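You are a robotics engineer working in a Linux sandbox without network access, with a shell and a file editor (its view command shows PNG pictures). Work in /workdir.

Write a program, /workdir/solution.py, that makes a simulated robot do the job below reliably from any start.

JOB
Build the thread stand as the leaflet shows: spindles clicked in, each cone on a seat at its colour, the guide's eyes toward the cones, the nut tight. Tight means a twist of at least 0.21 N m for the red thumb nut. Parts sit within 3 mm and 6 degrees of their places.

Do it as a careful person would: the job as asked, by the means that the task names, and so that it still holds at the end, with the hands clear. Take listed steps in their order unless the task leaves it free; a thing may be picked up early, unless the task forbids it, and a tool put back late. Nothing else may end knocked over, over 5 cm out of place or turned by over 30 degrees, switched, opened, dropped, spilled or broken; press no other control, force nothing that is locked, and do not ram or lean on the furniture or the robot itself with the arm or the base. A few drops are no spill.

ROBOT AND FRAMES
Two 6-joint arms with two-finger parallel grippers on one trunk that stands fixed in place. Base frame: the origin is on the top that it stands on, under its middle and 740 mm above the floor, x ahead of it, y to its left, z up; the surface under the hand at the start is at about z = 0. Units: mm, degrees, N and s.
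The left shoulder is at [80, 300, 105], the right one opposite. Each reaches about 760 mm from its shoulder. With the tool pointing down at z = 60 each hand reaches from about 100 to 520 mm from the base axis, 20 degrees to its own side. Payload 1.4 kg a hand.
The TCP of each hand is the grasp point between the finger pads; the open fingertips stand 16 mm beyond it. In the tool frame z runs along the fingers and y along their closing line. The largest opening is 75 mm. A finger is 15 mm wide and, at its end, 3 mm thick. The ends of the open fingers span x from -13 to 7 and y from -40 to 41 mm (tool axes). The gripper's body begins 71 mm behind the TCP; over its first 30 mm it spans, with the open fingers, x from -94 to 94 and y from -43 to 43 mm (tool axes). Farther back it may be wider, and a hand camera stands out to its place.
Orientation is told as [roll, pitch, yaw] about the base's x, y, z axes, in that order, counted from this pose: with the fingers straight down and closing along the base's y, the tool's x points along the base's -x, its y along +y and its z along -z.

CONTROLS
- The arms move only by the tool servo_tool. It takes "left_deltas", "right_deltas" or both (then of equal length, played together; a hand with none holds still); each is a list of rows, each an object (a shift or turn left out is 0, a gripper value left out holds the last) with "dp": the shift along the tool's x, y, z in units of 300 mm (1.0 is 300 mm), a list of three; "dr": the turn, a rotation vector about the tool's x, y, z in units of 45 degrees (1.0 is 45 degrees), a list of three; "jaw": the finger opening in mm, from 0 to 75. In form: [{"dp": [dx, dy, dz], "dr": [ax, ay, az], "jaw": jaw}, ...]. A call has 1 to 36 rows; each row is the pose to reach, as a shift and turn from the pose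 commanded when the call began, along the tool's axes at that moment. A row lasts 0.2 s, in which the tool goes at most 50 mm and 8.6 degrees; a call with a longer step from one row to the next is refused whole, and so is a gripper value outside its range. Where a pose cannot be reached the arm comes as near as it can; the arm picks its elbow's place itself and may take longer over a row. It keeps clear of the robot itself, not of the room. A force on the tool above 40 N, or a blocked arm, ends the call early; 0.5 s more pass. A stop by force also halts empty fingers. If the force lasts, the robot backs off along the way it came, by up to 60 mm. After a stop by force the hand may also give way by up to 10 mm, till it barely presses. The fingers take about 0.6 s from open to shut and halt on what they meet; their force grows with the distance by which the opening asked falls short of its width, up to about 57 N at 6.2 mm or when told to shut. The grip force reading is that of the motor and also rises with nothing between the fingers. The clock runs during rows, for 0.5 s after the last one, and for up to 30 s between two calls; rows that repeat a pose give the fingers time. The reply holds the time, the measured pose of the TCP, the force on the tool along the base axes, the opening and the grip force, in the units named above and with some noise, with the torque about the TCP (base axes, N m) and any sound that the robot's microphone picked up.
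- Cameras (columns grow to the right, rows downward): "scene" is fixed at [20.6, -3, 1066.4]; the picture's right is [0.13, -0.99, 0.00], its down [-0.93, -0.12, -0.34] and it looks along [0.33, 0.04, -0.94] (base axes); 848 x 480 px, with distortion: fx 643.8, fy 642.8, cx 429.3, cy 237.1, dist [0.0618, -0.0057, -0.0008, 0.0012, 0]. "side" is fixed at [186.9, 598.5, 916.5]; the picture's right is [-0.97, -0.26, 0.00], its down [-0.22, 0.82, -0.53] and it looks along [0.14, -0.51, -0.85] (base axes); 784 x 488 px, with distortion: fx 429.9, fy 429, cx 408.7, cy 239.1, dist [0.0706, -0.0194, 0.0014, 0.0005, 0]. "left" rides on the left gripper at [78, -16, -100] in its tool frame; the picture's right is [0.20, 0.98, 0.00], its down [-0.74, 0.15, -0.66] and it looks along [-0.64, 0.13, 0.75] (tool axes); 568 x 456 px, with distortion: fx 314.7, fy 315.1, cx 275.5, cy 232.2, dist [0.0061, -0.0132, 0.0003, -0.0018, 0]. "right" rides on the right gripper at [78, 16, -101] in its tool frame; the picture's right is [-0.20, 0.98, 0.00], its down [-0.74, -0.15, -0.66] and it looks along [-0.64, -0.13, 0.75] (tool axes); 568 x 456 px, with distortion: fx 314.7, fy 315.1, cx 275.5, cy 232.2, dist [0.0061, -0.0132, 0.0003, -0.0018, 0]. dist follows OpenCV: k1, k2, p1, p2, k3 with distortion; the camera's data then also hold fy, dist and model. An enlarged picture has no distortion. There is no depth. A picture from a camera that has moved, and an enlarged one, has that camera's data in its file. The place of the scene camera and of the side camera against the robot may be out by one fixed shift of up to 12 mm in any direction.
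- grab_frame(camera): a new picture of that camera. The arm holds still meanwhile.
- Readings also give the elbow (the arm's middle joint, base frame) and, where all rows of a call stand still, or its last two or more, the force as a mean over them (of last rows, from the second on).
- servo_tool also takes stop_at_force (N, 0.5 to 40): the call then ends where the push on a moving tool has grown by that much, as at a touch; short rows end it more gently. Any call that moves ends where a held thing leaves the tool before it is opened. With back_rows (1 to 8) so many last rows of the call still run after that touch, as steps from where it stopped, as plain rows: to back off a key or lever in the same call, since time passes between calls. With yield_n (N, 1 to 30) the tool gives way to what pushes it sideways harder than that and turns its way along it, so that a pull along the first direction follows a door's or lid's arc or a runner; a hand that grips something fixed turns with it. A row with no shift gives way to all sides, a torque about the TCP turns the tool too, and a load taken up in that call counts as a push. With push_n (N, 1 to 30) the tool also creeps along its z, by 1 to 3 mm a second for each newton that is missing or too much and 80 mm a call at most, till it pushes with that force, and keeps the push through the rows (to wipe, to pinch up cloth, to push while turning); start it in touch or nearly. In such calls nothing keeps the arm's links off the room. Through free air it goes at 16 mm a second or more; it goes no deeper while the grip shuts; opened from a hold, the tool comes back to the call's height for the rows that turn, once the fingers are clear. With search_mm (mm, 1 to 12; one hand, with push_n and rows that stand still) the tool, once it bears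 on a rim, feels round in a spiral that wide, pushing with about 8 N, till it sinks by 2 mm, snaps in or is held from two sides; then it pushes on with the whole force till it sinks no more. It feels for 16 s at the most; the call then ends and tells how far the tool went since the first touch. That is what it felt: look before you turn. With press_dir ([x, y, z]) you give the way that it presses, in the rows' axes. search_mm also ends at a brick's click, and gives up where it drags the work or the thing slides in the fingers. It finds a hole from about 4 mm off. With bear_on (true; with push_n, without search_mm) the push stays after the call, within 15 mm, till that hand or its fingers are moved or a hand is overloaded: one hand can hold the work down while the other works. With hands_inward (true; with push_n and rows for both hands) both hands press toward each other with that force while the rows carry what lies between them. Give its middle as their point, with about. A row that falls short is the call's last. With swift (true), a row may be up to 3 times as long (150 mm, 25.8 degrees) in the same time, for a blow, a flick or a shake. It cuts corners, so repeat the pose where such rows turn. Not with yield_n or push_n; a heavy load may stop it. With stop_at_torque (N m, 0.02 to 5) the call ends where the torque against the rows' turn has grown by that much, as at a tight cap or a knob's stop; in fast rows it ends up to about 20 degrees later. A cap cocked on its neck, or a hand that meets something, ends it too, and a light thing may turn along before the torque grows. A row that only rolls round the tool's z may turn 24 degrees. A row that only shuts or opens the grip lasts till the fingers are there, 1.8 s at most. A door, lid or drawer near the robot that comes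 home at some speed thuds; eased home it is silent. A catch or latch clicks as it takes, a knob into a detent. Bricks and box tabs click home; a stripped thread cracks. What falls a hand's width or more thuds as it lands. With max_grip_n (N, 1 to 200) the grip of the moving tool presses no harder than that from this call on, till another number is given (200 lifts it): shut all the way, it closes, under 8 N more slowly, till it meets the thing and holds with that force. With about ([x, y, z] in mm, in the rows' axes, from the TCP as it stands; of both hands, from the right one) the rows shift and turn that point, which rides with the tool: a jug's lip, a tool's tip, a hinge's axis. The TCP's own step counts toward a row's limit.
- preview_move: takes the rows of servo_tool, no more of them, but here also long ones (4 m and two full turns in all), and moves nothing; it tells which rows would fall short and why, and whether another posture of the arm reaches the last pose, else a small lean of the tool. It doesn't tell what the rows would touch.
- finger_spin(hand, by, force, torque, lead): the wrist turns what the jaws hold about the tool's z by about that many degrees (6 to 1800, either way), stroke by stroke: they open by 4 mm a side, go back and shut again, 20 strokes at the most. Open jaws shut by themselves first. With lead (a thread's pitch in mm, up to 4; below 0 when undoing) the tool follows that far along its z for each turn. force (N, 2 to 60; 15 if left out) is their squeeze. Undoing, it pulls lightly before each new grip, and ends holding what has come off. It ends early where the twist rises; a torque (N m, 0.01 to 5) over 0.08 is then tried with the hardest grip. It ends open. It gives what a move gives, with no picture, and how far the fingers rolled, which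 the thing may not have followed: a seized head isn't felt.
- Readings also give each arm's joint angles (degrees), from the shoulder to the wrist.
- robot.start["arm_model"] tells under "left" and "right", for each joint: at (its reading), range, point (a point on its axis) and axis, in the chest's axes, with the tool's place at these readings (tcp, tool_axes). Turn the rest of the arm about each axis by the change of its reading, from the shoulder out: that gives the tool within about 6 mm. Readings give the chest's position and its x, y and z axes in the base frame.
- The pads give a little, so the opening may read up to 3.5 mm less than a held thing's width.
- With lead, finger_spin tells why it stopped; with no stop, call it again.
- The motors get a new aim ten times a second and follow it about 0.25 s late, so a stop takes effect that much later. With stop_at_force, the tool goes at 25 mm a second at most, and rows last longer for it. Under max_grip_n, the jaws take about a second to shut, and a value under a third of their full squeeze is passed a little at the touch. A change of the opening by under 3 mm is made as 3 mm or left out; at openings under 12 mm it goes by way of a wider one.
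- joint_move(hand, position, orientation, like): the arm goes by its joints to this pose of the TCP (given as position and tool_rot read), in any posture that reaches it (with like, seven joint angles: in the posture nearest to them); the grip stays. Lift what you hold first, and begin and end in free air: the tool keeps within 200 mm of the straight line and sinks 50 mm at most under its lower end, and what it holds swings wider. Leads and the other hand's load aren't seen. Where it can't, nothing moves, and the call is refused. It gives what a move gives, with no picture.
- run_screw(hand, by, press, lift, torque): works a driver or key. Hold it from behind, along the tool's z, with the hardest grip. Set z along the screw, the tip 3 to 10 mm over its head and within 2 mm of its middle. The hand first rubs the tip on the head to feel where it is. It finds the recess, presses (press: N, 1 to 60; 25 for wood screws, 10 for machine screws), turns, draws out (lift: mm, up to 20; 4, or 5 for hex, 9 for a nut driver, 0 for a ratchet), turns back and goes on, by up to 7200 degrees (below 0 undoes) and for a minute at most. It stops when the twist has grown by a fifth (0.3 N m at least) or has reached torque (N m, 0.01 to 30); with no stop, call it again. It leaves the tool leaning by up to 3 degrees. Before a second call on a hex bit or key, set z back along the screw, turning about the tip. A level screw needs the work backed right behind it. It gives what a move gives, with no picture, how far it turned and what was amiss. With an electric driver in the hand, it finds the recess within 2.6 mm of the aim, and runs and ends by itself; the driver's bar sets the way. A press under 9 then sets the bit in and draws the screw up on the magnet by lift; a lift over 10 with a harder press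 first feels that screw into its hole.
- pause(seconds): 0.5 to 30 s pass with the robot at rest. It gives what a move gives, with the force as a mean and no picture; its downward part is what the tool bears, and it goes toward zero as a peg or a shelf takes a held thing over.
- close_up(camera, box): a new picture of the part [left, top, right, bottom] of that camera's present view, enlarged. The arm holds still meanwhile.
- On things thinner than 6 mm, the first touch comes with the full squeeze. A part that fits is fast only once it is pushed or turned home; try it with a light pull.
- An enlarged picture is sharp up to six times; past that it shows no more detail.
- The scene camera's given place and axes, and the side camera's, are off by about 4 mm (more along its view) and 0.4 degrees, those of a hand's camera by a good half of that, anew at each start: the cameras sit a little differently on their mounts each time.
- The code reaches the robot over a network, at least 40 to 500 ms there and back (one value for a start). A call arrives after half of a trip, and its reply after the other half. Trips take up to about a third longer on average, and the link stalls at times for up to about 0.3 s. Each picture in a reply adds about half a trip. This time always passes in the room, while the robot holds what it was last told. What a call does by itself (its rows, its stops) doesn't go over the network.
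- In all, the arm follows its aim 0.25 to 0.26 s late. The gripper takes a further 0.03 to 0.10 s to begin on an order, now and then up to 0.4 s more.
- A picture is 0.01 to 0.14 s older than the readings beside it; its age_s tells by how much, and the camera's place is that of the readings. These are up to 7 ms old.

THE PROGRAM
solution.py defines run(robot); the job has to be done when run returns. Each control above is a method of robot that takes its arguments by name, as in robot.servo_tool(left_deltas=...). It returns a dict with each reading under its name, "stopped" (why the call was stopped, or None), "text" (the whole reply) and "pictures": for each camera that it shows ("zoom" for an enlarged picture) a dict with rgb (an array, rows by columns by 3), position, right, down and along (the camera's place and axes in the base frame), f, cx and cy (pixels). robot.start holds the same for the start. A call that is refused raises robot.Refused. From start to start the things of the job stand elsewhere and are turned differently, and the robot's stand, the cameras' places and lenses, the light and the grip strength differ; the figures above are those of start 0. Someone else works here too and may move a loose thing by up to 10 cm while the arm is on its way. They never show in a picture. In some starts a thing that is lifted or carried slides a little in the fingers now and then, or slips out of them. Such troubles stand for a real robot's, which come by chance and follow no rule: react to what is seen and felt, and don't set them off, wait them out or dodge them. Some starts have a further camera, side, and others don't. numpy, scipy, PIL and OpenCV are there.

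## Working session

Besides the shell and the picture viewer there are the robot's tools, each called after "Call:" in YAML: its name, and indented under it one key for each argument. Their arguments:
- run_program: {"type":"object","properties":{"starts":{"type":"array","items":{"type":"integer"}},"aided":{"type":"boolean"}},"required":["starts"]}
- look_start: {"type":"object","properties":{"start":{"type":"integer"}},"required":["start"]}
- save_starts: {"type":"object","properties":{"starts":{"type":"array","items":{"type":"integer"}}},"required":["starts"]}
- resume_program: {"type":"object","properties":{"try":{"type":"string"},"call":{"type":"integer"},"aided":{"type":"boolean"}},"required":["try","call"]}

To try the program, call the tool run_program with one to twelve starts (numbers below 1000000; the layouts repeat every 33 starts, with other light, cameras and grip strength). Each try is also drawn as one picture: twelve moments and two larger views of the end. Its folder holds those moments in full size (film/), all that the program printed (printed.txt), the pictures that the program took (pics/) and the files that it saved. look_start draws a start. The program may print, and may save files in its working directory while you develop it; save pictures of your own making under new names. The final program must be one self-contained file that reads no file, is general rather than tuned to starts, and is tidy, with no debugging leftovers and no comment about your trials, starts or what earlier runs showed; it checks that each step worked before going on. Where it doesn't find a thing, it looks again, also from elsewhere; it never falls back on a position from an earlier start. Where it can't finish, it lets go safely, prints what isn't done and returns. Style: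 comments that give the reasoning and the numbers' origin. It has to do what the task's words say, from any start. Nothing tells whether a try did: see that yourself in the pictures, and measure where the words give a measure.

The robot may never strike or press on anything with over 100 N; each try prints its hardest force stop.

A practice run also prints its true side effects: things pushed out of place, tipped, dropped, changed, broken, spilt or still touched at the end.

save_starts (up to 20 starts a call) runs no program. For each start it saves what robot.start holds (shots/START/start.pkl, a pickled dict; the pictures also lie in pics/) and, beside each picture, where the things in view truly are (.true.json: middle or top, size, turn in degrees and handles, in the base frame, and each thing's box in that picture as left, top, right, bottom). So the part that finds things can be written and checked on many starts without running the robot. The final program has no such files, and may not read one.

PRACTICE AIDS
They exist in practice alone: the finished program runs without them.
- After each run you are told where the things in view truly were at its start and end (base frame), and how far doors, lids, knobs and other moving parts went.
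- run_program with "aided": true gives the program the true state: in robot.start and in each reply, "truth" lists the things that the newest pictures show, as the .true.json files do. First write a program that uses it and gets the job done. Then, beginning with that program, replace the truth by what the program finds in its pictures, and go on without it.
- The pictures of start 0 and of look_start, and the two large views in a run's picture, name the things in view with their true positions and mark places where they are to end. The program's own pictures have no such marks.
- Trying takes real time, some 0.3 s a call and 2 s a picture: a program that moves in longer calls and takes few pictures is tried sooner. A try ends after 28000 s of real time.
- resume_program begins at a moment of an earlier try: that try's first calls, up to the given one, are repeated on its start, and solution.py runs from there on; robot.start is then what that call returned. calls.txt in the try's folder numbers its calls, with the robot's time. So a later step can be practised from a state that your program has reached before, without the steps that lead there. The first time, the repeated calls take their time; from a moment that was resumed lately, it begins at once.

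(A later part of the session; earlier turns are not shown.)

```bash
cd /workdir; ls -la . src dev; wc -l src/* dev/*.py
```

```text
.:
total 108
drwxr-xr-x  8 agent agent  4096 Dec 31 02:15 .
drwxr-xr-x 22 root  root   4096 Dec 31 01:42 ..
drwxr-xr-x  2 agent agent  4096 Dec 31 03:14 dev
drwxr-xr-x  2 agent agent  4096 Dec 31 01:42 pics
drwxr-xr-x 19 agent agent  4096 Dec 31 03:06 runs
drwxr-xr-x 40 agent agent  4096 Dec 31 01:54 shots
-rw-r--r--  1 agent agent 75361 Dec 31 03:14 solution.py
drwxr-xr-x  2 agent agent  4096 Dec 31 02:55 src
drwxr-xr-x  3 agent agent  4096 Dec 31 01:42 start0

dev:
total 4868
drwxr-xr-x 2 agent agent    4096 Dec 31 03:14 .
drwxr-xr-x 8 agent agent    4096 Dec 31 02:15 ..
-rw-r--r-- 1 agent agent     650 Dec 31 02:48 a5.py
-rw-r--r-- 1 agent agent    1590 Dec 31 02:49 a6.py
-rw-r--r-- 1 agent agent     358 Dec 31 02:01 an.py
-rw-r--r-- 1 agent agent     223 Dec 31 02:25 build.py
-rw-r--r-- 1 agent agent    1464 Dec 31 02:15 c1.py
-rw-r--r-- 1 agent agent   78702 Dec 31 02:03 cal.pkl
-rw-r--r-- 1 agent agent    1476 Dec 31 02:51 census.py
-rw-r--r-- 1 agent agent    3444 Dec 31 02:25 devtools.py
-rwxr-xr-x 1 agent agent     323 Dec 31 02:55 dry.sh
-rw-r--r-- 1 agent agent    1427 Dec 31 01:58 e1.py
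-rw-r--r-- 1 agent agent    2283 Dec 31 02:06 e2.py
-rw-r--r-- 1 agent agent    2213 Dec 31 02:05 e2lib.py
-rw-r--r-- 1 agent agent    3575 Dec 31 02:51 fake.py
-rw-r--r-- 1 agent agent     695 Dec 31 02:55 fakepatch.py
-rw-r--r-- 1 agent agent    4274 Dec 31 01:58 lib0.py
-rw-r--r-- 1 agent agent 1663527 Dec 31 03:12 m1.png
-rw-r--r-- 1 agent agent 3064179 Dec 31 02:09 m2.png
-rw-r--r-- 1 agent agent     781 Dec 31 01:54 montage.py
-rw-r--r-- 1 agent agent    4758 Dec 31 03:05 off.py
-rw-r--r-- 1 agent agent     343 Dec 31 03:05 ov.py
-rw-r--r-- 1 agent agent    3464 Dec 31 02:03 t1.py
-rw-r--r-- 1 agent agent    1215 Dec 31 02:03 t2.py
-rw-r--r-- 1 agent agent    2123 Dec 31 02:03 t3.py
-rw-r--r-- 1 agent agent     795 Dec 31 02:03 t4.py
-rw-r--r-- 1 agent agent    1545 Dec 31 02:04 t5.py
-rw-r--r-- 1 agent agent    2136 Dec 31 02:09 t6.py
-rw-r--r-- 1 agent agent    2296 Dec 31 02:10 t7.py
-rw-r--r-- 1 agent agent     184 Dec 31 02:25 tf.py
-rw-r--r-- 1 agent agent     931 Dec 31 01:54 topview.py
-rw-r--r-- 1 agent agent    3567 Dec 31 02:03 vis0.py
-rw-r--r-- 1 agent agent    1484 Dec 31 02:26 x1.py
-rw-r--r-- 1 agent agent    1541 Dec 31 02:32 x2.py
-rw-r--r-- 1 agent agent    1446 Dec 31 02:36 x3.py
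-rw-r--r-- 1 agent agent    1661 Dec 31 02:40 x4.py
-rw-r--r-- 1 agent agent    1158 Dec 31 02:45 x5.py
-rw-r--r-- 1 agent agent     890 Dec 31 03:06 x6.py
-rw-r--r-- 1 agent agent    1410 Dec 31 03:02 x7.py
-rw-r--r-- 1 agent agent    1863 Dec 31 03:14 x8.py
-rw-r--r-- 1 agent agent    2376 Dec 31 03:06 xlib.py

src:
total 96
drwxr-xr-x 2 agent agent  4096 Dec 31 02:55 .
drwxr-xr-x 8 agent agent  4096 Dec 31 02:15 ..
-rw-r--r-- 1 agent agent  4711 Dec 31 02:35 10_geometry.py
-rw-r--r-- 1 agent agent  9168 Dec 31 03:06 20_shapes.py
-rw-r--r-- 1 agent agent 10940 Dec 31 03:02 30_vision.py
-rw-r--r-- 1 agent agent  4240 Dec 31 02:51 40_arm.py
-rw-r--r-- 1 agent agent  8471 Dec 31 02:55 45_armclass.py
-rw-r--r-- 1 agent agent 11135 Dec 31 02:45 50_cell.py
-rw-r--r-- 1 agent agent  4399 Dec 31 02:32 60_calibrate.py
-rw-r--r-- 1 agent agent 10521 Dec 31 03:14 70_handling.py
-rw-r--r-- 1 agent agent  4093 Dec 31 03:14 80_fitting.py
   141 src/10_geometry.py
   190 src/20_shapes.py
   200 src/30_vision.py
    74 src/40_arm.py
   168 src/45_armclass.py
   208 src/50_cell.py
    89 src/60_calibrate.py
   211 src/70_handling.py
   100 src/80_fitting.py
    14 dev/a5.py
    25 dev/a6.py
     8 dev/an.py
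     4 dev/build.py
    23 dev/c1.py
    25 dev/census.py
    64 dev/devtools.py
    25 dev/e1.py
    34 dev/e2.py
    35 dev/e2lib.py
    53 dev/fake.py
    17 dev/fakepatch.py
    76 dev/lib0.py
    16 dev/montage.py
    72 dev/off.py
     5 dev/ov.py
    52 dev/t1.py
    18 dev/t2.py
    33 dev/t3.py
    11 dev/t4.py
    27 dev/t5.py
    28 dev/t6.py
    30 dev/t7.py
     5 dev/tf.py
    20 dev/topview.py
    55 dev/vis0.py
    23 dev/x1.py
    22 dev/x2.py
    21 dev/x3.py
    22 dev/x4.py
    18 dev/x5.py
    13 dev/x6.py
    21 dev/x7.py
    23 dev/x8.py
    28 dev/xlib.py
  2347 total
```

```bash
cd /workdir; cat src/10_geometry.py src/20_shapes.py src/30_vision.py
```

```text
import collections
import functools
import itertools

import cv2
import numpy as np
from scipy.optimize import least_squares
from scipy.spatial import ConvexHull
from scipy.spatial.transform import Rotation

# ----------------------------------------------------------------------------------------------
# Geometry. Poses are 4 x 4 matrices, lengths are mm, and angles are radians unless told.
# ----------------------------------------------------------------------------------------------
DEG = np.pi / 180
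UP = np.array([0.0, 0.0, 1.0])


class Trouble(Exception):
    """A step did not work; the caller may look again and retry."""


def unit(v):
    v = np.asarray(v, float)
    return v / np.maximum(np.linalg.norm(v, axis=-1, keepdims=True), 1e-12)


def shift(x, y=None, z=None):
    T = np.eye(4)
    T[:3, 3] = x if y is None else (x, y, z)
    return T


def turn(axis, angle):
    """Turn about axis 0, 1 or 2; an array of angles gives an array of poses."""
    angle = np.asarray(angle, float)
    T = np.zeros(angle.shape + (4, 4))
    i, j = (axis + 1) % 3, (axis + 2) % 3
    T[..., axis, axis] = T[..., 3, 3] = 1
    T[..., i, i] = T[..., j, j] = np.cos(angle)
    T[..., j, i] = np.sin(angle)
    T[..., i, j] = -np.sin(angle)
    return T


def pose(rotvec, place=(0, 0, 0)):
    T = shift(place)
    T[:3, :3] = Rotation.from_rotvec(rotvec).as_matrix()
    return T


def level(x, y, z=0.0, yaw=0.0):
    return shift(x, y, z) @ turn(2, yaw)


def inv(T):
    return np.linalg.inv(T)


def apply(T, points):
    """Points moved by a pose, or by each of many poses."""
    place = T[..., :3, 3] if T.ndim == 2 else T[..., None, :3, 3]
    return np.asarray(points, float) @ np.swapaxes(T[..., :3, :3], -1, -2) + place


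def nudged(T, twist):
    """T turned about its own origin by twist[:3] and shifted by twist[3:], in world axes."""
    return pose(twist[:3], T[:3, 3] + twist[3:]) @ shift(-T[:3, 3]) @ T


def twist_between(A, B):
    """The twist for which nudged(A, twist) is B."""
    R = B[..., :3, :3] @ np.swapaxes(A[..., :3, :3], -1, -2)
    return np.concatenate([Rotation.from_matrix(R).as_rotvec(), B[..., :3, 3] - A[..., :3, 3]], -1)


def yaw_of(T):
    return np.arctan2(T[1, 0], T[0, 0])


def lean_of(T):
    return np.arccos(np.clip(T[2, 2], -1, 1))


def wrap(angle):
    return (angle + np.pi) % (2 * np.pi) - np.pi


def swing(a, b):
    """The least turn, as a rotation vector, that brings direction a onto direction b."""
    axis = np.cross(unit(a), unit(b))
    return unit(axis) * np.arctan2(np.linalg.norm(axis), unit(a) @ unit(b))


def spread(T, turns, shifts):
    """Covariance of a pose, from its deviations about (degrees) and along (mm) the axes of T."""
    R = np.kron(np.eye(2), T[:3, :3])
    return R @ np.diag(np.r_[np.multiply(turns, DEG), shifts] ** 2) @ R.T


class Solid:
    """A convex solid: it hides edges from a camera and keeps the hands away."""

    def __init__(self, corners):
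        hull = ConvexHull(corners)
        self.corners = hull.points[hull.vertices]
        self.facets = hull.points[hull.simplices]
        self.planes = np.unique(hull.equations.round(4), axis=0)
        self.middle = (self.corners.min(0) + self.corners.max(0)) / 2
        self.radius = np.linalg.norm(self.corners - self.middle, axis=1).max()

    def gap(self, points):
        return (points @ self.planes[:, :3].T + self.planes[:, 3]).max(-1)

    def hides(self, points, eye, grow):
        """Which points have the solid, grown by some mm, between them and the eye."""
        start = points @ self.planes[:, :3].T + self.planes[:, 3] - grow
        rate = (eye - points) @ self.planes[:, :3].T
        cross = -start / np.where(np.abs(rate) < 1e-9, 1e-9, rate)
        enter = np.where(rate < -1e-9, cross, 0).max(1)
        leave = np.where(rate >= -1e-9, cross, 1).min(1)
        return np.maximum(enter, 0) < np.minimum(leave, 1)

    def skin(self, step):
        """Points all over the surface, about one step apart."""
        points = [self.corners]
        for facet in self.facets:
            n = int(2 * np.linalg.norm(facet - np.roll(facet, 1, 0), axis=1).max() / step) + 1
            shares = [(i, j, n - i - j) for i in range(n + 1) for j in range(n + 1 - i)]
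            points.append(np.array(shares) / n @ facet)
        points = np.vstack(points)
        return points[np.unique(np.round(points / step), axis=0, return_index=True)[1]]


def box(xs, ys, zs):
    return Solid(list(itertools.product(xs, ys, zs)))


def drum(*rings):
    """A convex solid round the z axis, from (radius, z) rings."""
    angles = np.arange(20) * np.pi / 10
    return Solid([(r * np.cos(a), r * np.sin(a), z) for r, z in rings for a in angles])


# ----------------------------------------------------------------------------------------------
# Shapes. An edge sample is a row of 12: point, tangent, outward direction, and the colour that
# the inner side has more of (zero where that depends on the background).
# ----------------------------------------------------------------------------------------------
ANY = (0, 0, 0)
BRIGHT = (1 / 3, 1 / 3, 1 / 3)
DARK = (-1 / 3, -1 / 3, -1 / 3)
RED = (0.6, -0.6, 0)


def line(a, b, outward, colour=ANY, step=3.0):
    a, b = np.array(a, float), np.array(b, float)
    n = max(3, int(np.linalg.norm(b - a) / step))
    points = a + (b - a) * ((np.arange(n) + 1) / (n + 1))[:, None]
    return np.hstack([points, np.tile(np.r_[unit(b - a), outward, colour], (n, 1))])


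def ring(radius, z, colour=ANY, middle=(0, 0)):
    n = int(16 + 1.5 * radius)
    a = (np.arange(n) + 0.5) * 2 * np.pi / n
    out = np.c_[np.cos(a), np.sin(a), np.zeros(n)]
    return np.c_[out * radius + (*middle, z), np.cross(UP, out), out, np.tile(colour, (n, 1))]


def rectangle(hx, hy, z, colour=ANY, middle=(0, 0), step=3.0):
    corners = np.array([(-hx, -hy, 0), (hx, -hy, 0), (hx, hy, 0), (-hx, hy, 0)]) + (*middle, z)
    sides = [(0, -1, 0), (1, 0, 0), (0, 1, 0), (-1, 0, 0)]
    return np.vstack([line(corners[i], corners[(i + 1) % 4], sides[i], colour, step)
                      for i in range(4)])


def uprights(hx, hy, z0, z1, middle=(0, 0), step=3.0):
    return np.vstack([line((middle[0] + i * hx, middle[1] + j * hy, z0),
                           (middle[0] + i * hx, middle[1] + j * hy, z1), (i, j, 0), ANY, step)
                      for i in (-1, 1) for j in (-1, 1)])


class Shape:
    """Solids, creases, and flanks: cones round z, whose outline depends on where the eye is."""

    def __init__(self, solids, creases=(), flanks=()):
        self.solids = solids
        self.creases = np.vstack([np.zeros((0, 12)), *creases])
        self.flanks = flanks
        self.corners = np.vstack([solid.corners for solid in solids])
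        self.low, self.high = self.corners.min(0), self.corners.max(0)

    def edges(self, eye):
        rows = [self.creases]
        for r0, z0, r1, z1, colour in self.flanks:
            grazing = (r0 + (r1 - r0) * (eye[2] - z0) / (z1 - z0)) / max(np.hypot(*eye[:2]), 1e-6)
            if abs(grazing) < 0.9:
                for side in (-1, 1):
                    a = np.arctan2(eye[1], eye[0]) + side * np.arccos(grazing)
                    out = np.array([np.cos(a), np.sin(a), 0])
                    rows.append(line(out * r0 + UP * z0, out * r1 + UP * z1, out, colour,
                                     min(3.0, abs(z1 - z0) / 8)))
        rows = np.vstack(rows)
        return rows[~self.hides(rows[:, :3], eye, -0.15)]

    def hides(self, points, eye, grow):
        hidden = np.zeros(len(points), bool)
        for solid in self.solids:
            hidden |= solid.hides(points, eye, grow)
        return hidden

    def gap(self, points):
        return np.min([solid.gap(points) for solid in self.solids], 0)

    def skin(self):
        """Points on the surface, closer together on small solids."""
        return np.vstack([solid.skin(np.clip(solid.radius / 5, 6, 30)) for solid in self.solids])


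class Thing:
    """A shape at a pose. With a covariance, a fit may move it."""

    def __init__(self, name, shape, T, cov=None):
        self.name, self.shape, self.T, self.cov = name, shape, T, cov

    def at(self, T, cov=None):
        return Thing(self.name, self.shape, T, cov)

    def middle(self):
        return apply(self.T, (self.shape.low + self.shape.high) / 2)

    def size(self):
        return np.linalg.norm(self.shape.high - self.shape.low)


# The parts' sizes were measured in enlarged pictures. Each frame has its origin in the middle of
# the part's underside and z up as the part stands in the finished stand.
PLATE_TOP = 18.0
HOLES = [(72.0 * k, -22.0) for k in range(-2, 3)]
SOCKET, SOCKET_TOP = (0.0, 40.0), 40.0


def base_shape():
    z = PLATE_TOP
    creases = [line((-182, 60, z), (182, 60, z), (0, 1, 0), BRIGHT, 6),
               line((-182, -60, z), (-182, 60, z), (-1, 0, 0), BRIGHT, 6),
               line((182, -60, z), (182, 60, z), (1, 0, 0), BRIGHT, 6),
               rectangle(7.5, 7.5, SOCKET_TOP, DARK, SOCKET),
               rectangle(16, 16, SOCKET_TOP, ANY, SOCKET, 5)]
    for x, y in HOLES:
        creases += [ring(5.2, z, DARK, (x, y)),
                    line((x - 16, -52, z), (x + 16, -52, z), (0, 1, 0), DARK, 4),
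                    line((x - 16, -59, z), (x - 16, -52, z), (-1, 0, 0), DARK),
                    line((x + 16, -59, z), (x + 16, -52, z), (1, 0, 0), DARK)]
    creases += [line((x - 20, -60, z), (x + 20, -60, z), (0, -1, 0), BRIGHT, 6)
                for x in (-108, -36, 36, 108)]
    return Shape([box((-182, 182), (-60, 60), (0, z)), box((-16, 16), (24, 56), (z, SOCKET_TOP))],
                 creases)


def mast_shape():
    tenon = [(4.6, SHOULDER), (4.6, 174.8), (3.35, 176)]
    solids = [box((-7, 7), (-7, 7), (0, SHOULDER)),
              Solid([(i * half, j * half, z) for half, z in tenon for i in (-1, 1) for j in (-1, 1)]),
              drum((3, 176), (3, 191.5), (1.9, MAST_TOP))]
    creases = [uprights(7, 7, 0, SHOULDER, step=5), rectangle(7, 7, 0, step=1.5),
               rectangle(7, 7, SHOULDER, step=1.5), uprights(4.6, 4.6, SHOULDER, 174.8, step=2),
               *(rectangle(half, half, z, step=2) for half, z in tenon[1:]), ring(1.9, MAST_TOP)]
    return Shape(solids, creases, [(3, 177, 3, 191, ANY)])


def bar_shape():
    solids = [box((-155, 155), (-10, 10), (0, 11.6))]
    creases = [rectangle(155, 9.9, 0.2, step=5), rectangle(155, 9.9, 11.6, step=5),
               uprights(155, 9.9, 0, 12), rectangle(5.05, 5.05, 11.6, step=1.5)]
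    for x, _ in HOLES:
        solids.append(box((x - 5, x + 5), (-35, -25), (7, 8)))
        creases += [ring(5.4, 8.5, BRIGHT, (x, -30)),
                    *(line((x + 0.55 * side, -11, 8.5), (x + 0.55 * side, -24, 8.5), (side, 0, 0), BRIGHT)
                      for side in (-1, 1))]
    return Shape(solids, creases)


def leaflet_shape():
    """A card of 420 x 300 mm that leans back by 30 degrees, with its prop behind it."""
    foot, top = np.array([0, 0, 6]), np.array([0, 150, 266])
    ends = np.array([(-210, 0, 0), (210, 0, 0)])
    solid = Solid([end + corner for end in ends for corner in ((0, 0, 0), foot, top, (0, 165, 0))])
    return Shape([solid], [line(*(ends + foot), (0, -1, -2), BRIGHT, 8), line(*(ends + top), top, ANY, 8),
                           *(line(end + foot, end + top, unit(end), ANY, 8) for end in ends)])


SHOULDER, MAST_TOP = 165.0, 193.0
BASE, MAST, BAR = base_shape(), mast_shape(), bar_shape()
PIN = 11.5
SPINDLE = Shape([drum((5, 1.2), (5, 93.5), (2.5, 96)), drum((8.9, PIN), (8.9, 14), (8.4, 14.6))],
                [ring(5, 1.2), ring(8.9, PIN), ring(8.4, 14.6), ring(5, 93.5), ring(2.5, 96)],
                [(4.95, 16, 4.95, 92, ANY), (4.95, 2, 4.95, 11, ANY)])
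SEAT = Shape([drum((27, 0), (27, 4)), drum((13, 4), (11.75, 28), (8.5, 34))],
             [ring(27, 0), ring(27, 4), ring(8.5, 34), ring(5.5, 34, DARK)], [(13, 6, 11.75, 28, ANY)])
CONE = Shape([drum((25.4, 0), (25, 6)), drum((24.4, 6), (19, 88)), drum((12.5, 88), (11.5, 100))],
             [ring(25.4, 0), ring(24.4, 6), ring(19, 88), ring(12.5, 88), ring(11.5, 100), ring(8.9, 100, DARK)],
             [(24.3, 8, 19.15, 86, ANY), (12.4, 89, 11.6, 99, ANY)])
NUT = Shape([drum((15.3, 0), (15.3, 12.2))], [ring(15.3, 0, RED), ring(15.3, 12.2), ring(3.4, 12.2)],
            [(15.5, 1, 15.5, 11, RED)])
RACK = Shape([box((-130, 130), (-21, 21), (0, 20.5))],
             [rectangle(130, 21, 20.5, step=6), rectangle(130, 21, 0, step=6)])
REST = Shape([box((-115, 115), (-20, 20), (0, 14))], [rectangle(115, 20, 0, step=6)])
LEAFLET = leaflet_shape()


def finger_solids(side, opening):
    """Three slices of a finger; each row is z, its outer edges along x, and its thickness."""
    rows = [(15, -7, 6.5, 3), (-12, -32, 8, 9), (-38, -64, 9, 21), (-50, -100, 10, 30), (-72, -100, 10, 35)]
    cuts = [[(x, side * (opening / 2 + y), z) for x in xs for y in (0, thickness)]
            for z, *xs, thickness in rows]
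    return [Solid(cuts[0] + cuts[1]), Solid(cuts[1] + cuts[2]), Solid(cuts[2] + cuts[3] + cuts[4])]


@functools.lru_cache(None)
def hand_shape(opening):
    """The gripper in the tool frame, as the other hand's camera shows it."""
    motor = Solid(drum((29, -88), (29, -200)).corners - (44, 0, 0))
    return Shape([*finger_solids(-1, opening), *finger_solids(1, opening), motor,
                  box((-100, 10), (-45, 45), (-90, -71)), box((-95, -70), (-30, 30), (-110, -90))])


# The camera's case and its bracket, in the camera's frame, then the arm's links in their frames.
CAMERA_CASE = Shape([box((-22, 22), (-13, 13), (-26, -1))])
BRACKET = Shape([box((-20, 76), (-22, 22), (-126, -110))])
LINKS = [Shape([drum((55, 0), (55, 150))]), Shape([box((-40, 40), (-48, 48), (-40, 300))]),
         Shape([box((-40, 275), (-40, 40), (-35, 95))]), Shape([box((-38, 38), (-45, 45), (-105, 35))])]


# ----------------------------------------------------------------------------------------------
# Vision: shapes are laid over the pictures and moved till their edges meet the pictures' edges.
# ----------------------------------------------------------------------------------------------
def camera_pose(picture):
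    axes = np.stack([picture["right"], picture["down"], picture["along"]], 1)
    return pose(Rotation.from_matrix(axes).as_rotvec(), picture["position"])


class Lens:
    def __init__(self, picture):
        self.focal = np.array([picture["f"], picture.get("fy", picture["f"])])
        # cx and cy count from the picture's corner, array indices from the first pixel's middle.
        self.centre = np.array([picture["cx"], picture["cy"]]) - 0.5
        self.dist = picture.get("dist", np.zeros(5))
        self.size = np.array(picture["rgb"].shape[1::-1])

    def project(self, local):
        depth = np.maximum(local[..., 2], 1e-3)
        x, y = np.clip(local[..., 0] / depth, -3, 3), np.clip(local[..., 1] / depth, -3, 3)
        k1, k2, p1, p2 = self.dist[:4]
        r2 = np.minimum(x * x + y * y, 2.5)
        gain = 1 + k1 * r2 + k2 * r2 * r2
        return np.stack([x * gain + 2 * p1 * x * y + p2 * (r2 + 2 * x * x),
                         y * gain + p1 * (r2 + 2 * y * y) + 2 * p2 * x * y], -1) * self.focal + self.centre

    def holds(self, pixels, border=3):
        return ((pixels > border) & (pixels < self.size - 1 - border)).all(-1)


class View:
    """A picture, its camera (a Thing without shape), and the things that may block the sight."""

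    def __init__(self, picture, camera, blockers=()):
        self.lens, self.camera, self.blockers = Lens(picture), camera, list(blockers)
        self.image = cv2.GaussianBlur(picture["rgb"].astype(np.float32), (0, 0), 0.7)
        self.maps = {}

    def project(self, points):
        T = self.camera.T
        return self.lens.project((points - T[:3, 3]) @ T[:3, :3])

    def scale(self, point):
        """Pixels to the mm at this point."""
        T = self.camera.T
        return self.lens.focal[0] / max((point - T[:3, 3]) @ T[:3, 2], 30)

    def sample(self, pixels, image=None):
        pixels = pixels.astype(np.float32)
        return cv2.remap(self.image if image is None else image, pixels[..., 0], pixels[..., 1],
                         cv2.INTER_LINEAR, borderMode=cv2.BORDER_REPLICATE)

    def sees(self, points, others=()):
        return self.lens.holds(self.project(points)) & ~hidden(
            points, self.camera.T[:3, 3], [*self.blockers, *others])

    def outline(self, thing, others=(), whole=False):
        """The thing's visible edge samples: points, pixels, outward normals and inner colours."""
        rows = thing.shape.edges(apply(inv(thing.T), self.camera.T[:3, 3]))
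        if not whole:
            rows = rows[self.sees(apply(thing.T, rows[:, :3]), [o for o in others if o is not thing])]
        points = apply(thing.T, rows[:, :3])
        pixels = self.project(points)
        along, outward = (self.project(apply(thing.T, rows[:, :3] + 0.2 * rows[:, k:k + 3])) - pixels
                          for k in (3, 6))
        normals = unit(along)[:, ::-1] * (-1, 1)
        normals *= np.where((normals * outward).sum(1) < 0, -1, 1)[:, None]
        return points, pixels, normals, rows[:, 9:]

    def find_edges(self, pixels, normals, colours, reach):
        """For each sample, how many pixels outward its edge lies; NaN where there is none."""
        steps = np.arange(-reach - 1, reach + 1.01, 0.5)
        rays = pixels[:, None] + normals[:, None] * steps[:, None]
        sideways = (normals[:, ::-1] * (-1, 1))[:, None]
        profile = sum(self.sample(rays + sideways * k) for k in (-1.5, 0, 1.5)) / 3
        fall = profile[:, :-2] - profile[:, 2:]
        strength = np.where(colours.any(1)[:, None], np.einsum("nsc,nc->ns", fall, colours),
                            np.linalg.norm(fall, axis=2) / 3 ** 0.5)
        before, here, after = strength[:, :-2], strength[:, 1:-1], strength[:, 2:]
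        steps = steps[2:-2]
        # 2.5 grey levels to the pixel stand clear of the cameras' grain.
        merit = ((here >= after) & (here > before) & (here > 2.5)) * np.sqrt(np.abs(here))
        merit = merit * np.exp(-(steps / reach) ** 2)
        pick = np.arange(len(pixels)), merit.argmax(1)
        bend = np.minimum(before[pick] - 2 * here[pick] + after[pick], -1e-6)
        offset = steps[pick[1]] + 0.25 * (before[pick] - after[pick]) / bend
        return np.where(merit[pick] > 0, offset, np.nan)

    def edge_maps(self, slack):
        """For eight directions: is there such an edge within slack pixels (0 to 1)?"""
        if slack not in self.maps:
            smooth = cv2.GaussianBlur(self.image, (0, 0), 1.0)
            gx, gy = (cv2.Sobel(smooth, cv2.CV_32F, i, 1 - i) / 8 for i in (1, 0))
            total = np.sqrt((gx * gx + gy * gy).mean(2)) + 1e-6
            disc = cv2.getStructuringElement(cv2.MORPH_ELLIPSE, (2 * slack + 1,) * 2)
            maps = []
            for a in np.arange(8) * np.pi / 8:
                across = np.sqrt(((gx * float(np.cos(a)) + gy * float(np.sin(a))) ** 2).mean(2))
                found = (across / total) ** 8 * across ** 2 / (across ** 2 + 2.5 ** 2)
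                maps.append(cv2.GaussianBlur(cv2.dilate(found, disc), (0, 0), 0.5 + slack / 2))
            self.maps[slack] = np.array(maps)
        return self.maps[slack]


def hidden(points, eye, things):
    """Which points lie behind one of the things, with 1.5 mm to spare round their outlines."""
    result = np.zeros(len(points), bool)
    ray = unit(eye - points)
    for thing in things:
        # The rays start a little off the points, so that a thing does not hide what stands on it.
        back = inv(thing.T)
        result |= thing.shape.hides(apply(back, points + 6 * ray), apply(back, eye), 1.5)
        result |= thing.shape.gap(apply(back, points + 2 * ray)) < -0.5
    return result


def sweep(views, thing, turns, reach, step, others=(), axes=np.eye(3)[:2]):
    """Moves a thing to the best of many poses: each of the turns (poses in the thing's frame),
    shifted by up to reach along the axes. Returns the share of its outline that found edges."""
    ticks = np.arange(-(reach // step), reach // step + 1) * step
    shifts = np.array(list(itertools.product(ticks, repeat=len(axes)))) @ np.asarray(axes)
    best = (-1.0, thing.T)
    for T in [thing.T @ change for change in turns]:
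        total, count = np.zeros(len(shifts)), 0
        for view in views:
            points, _, normals, _ = view.outline(thing.at(T), [o for o in others if o is not thing])
            keep = slice(None, None, len(points) // 120 + 1)
            points, normals = points[keep], normals[keep]
            if len(points) < 10:
                continue
            maps = view.edge_maps(int(np.ceil(0.5 * step * view.scale(points.mean(0)))))
            bins = np.round(np.arctan2(normals[:, 1], normals[:, 0]) / np.pi * 8).astype(int) % 8
            pixels = view.project(points + shifts[:, None])
            u, v = np.moveaxis(np.clip(pixels + 0.5, 0, view.lens.size - 1).astype(int), -1, 0)
            total += np.where(view.lens.holds(pixels), maps[bins, v, u], 0.25).sum(1)
            count += len(points)
        if count and total.max() / count > best[0]:
            best = (total.max() / count, shift(shifts[total.argmax()]) @ T)
    thing.T = best[1]
    return best[0]


def fit(views, things, reach=2.5, others=(), priors=None):
    """Moves the things and cameras that have a covariance till the edges agree.

    reach is how far off (mm) they may be at first. priors gives the poses that the covariances
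    refer to, where these differ from the present ones. Each thing gets its support (the share of
    its visible samples that lie on an edge) and seen (their number); all get a posterior."""
    free = [t for t in dict.fromkeys([*things, *(v.camera for v in views)]) if t.cov is not None]
    slot = {t: slice(6 * i, 6 * i + 6) for i, t in enumerate(free)}
    prior = {t: (priors or {}).get(t, t.T) for t in free}
    size = 6 * len(free) + len(views)
    bloom = np.zeros(len(views))  # a camera's blur widens bright things by a part of a pixel
    for share in (1, 0.7, 0.45, 0.3, 0.15, 0):
        matches = []
        for k, view in enumerate(views):
            for thing in things:
                points, pixels, normals, colours = view.outline(thing, [*things, *others])
                if len(points):
                    scale = view.scale(points.mean(0))
                    span = max(share * reach * scale, 1.5 + 0.15 * scale)
                    offsets = view.find_edges(pixels, normals, colours, span)
                    matches.append((k, thing, apply(inv(thing.T), points), normals,
                                    (pixels * normals).sum(1) + offsets, colours.sum(1), span, scale))
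        for _ in range(3):
            H, g = np.zeros((size, size)), np.zeros(size)
            H[6 * len(free):, 6 * len(free):] = np.eye(len(views)) / 0.3 ** 2
            g[6 * len(free):] = bloom / 0.3 ** 2
            for t in free:
                H[slot[t], slot[t]] = inv(t.cov)
                g[slot[t]] = inv(t.cov) @ twist_between(prior[t], t.T)
            tally = {thing: np.zeros(2) for thing in things}
            for k, thing, local, normals, goal, polarity, span, scale in matches:
                view, points = views[k], apply(thing.T, local)
                miss = (view.project(points) * normals).sum(1) + bloom[k] * polarity - goal
                miss, found = np.nan_to_num(miss), np.isfinite(miss)
                tally[thing] += (found & (np.abs(miss) < 0.8 + 0.15 * scale)).sum(), len(miss)
                eye, axes = view.camera.T[:3, 3], view.camera.T[:3, :3]
                seen = (points - eye) @ axes
                pull = np.c_[normals, -(normals * seen[:, :2]).sum(1) / seen[:, 2]] @ axes.T
                pull *= view.lens.focal[0] / seen[:, 2:]
                J = np.zeros((len(points), size))
                J[:, 6 * len(free) + k] = polarity
                for t, sign in ((thing, 1), (view.camera, -1)):
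                    if t in slot:
                        J[:, slot[t]] = sign * np.c_[np.cross(points - t.T[:3, 3], pull), pull]
                # Neighbouring samples err alike, so each counts for less than its 0.2 px scatter.
                weight = found / (1 + (miss / (0.3 * span)) ** 2) ** 2 / (0.6 + 0.15 * scale) ** 2
                H += J.T @ (J * weight[:, None])
                g += J.T @ (miss * weight)
            step = -np.linalg.solve(H, g)
            for t in free:
                t.T = nudged(t.T, step[slot[t]])
            bloom += step[6 * len(free):]
    for thing in things:
        thing.seen = int(tally[thing][0])
        thing.support = tally[thing][0] / max(tally[thing][1], 1)
    for t in free:
        t.posterior = inv(H)[slot[t], slot[t]]
```

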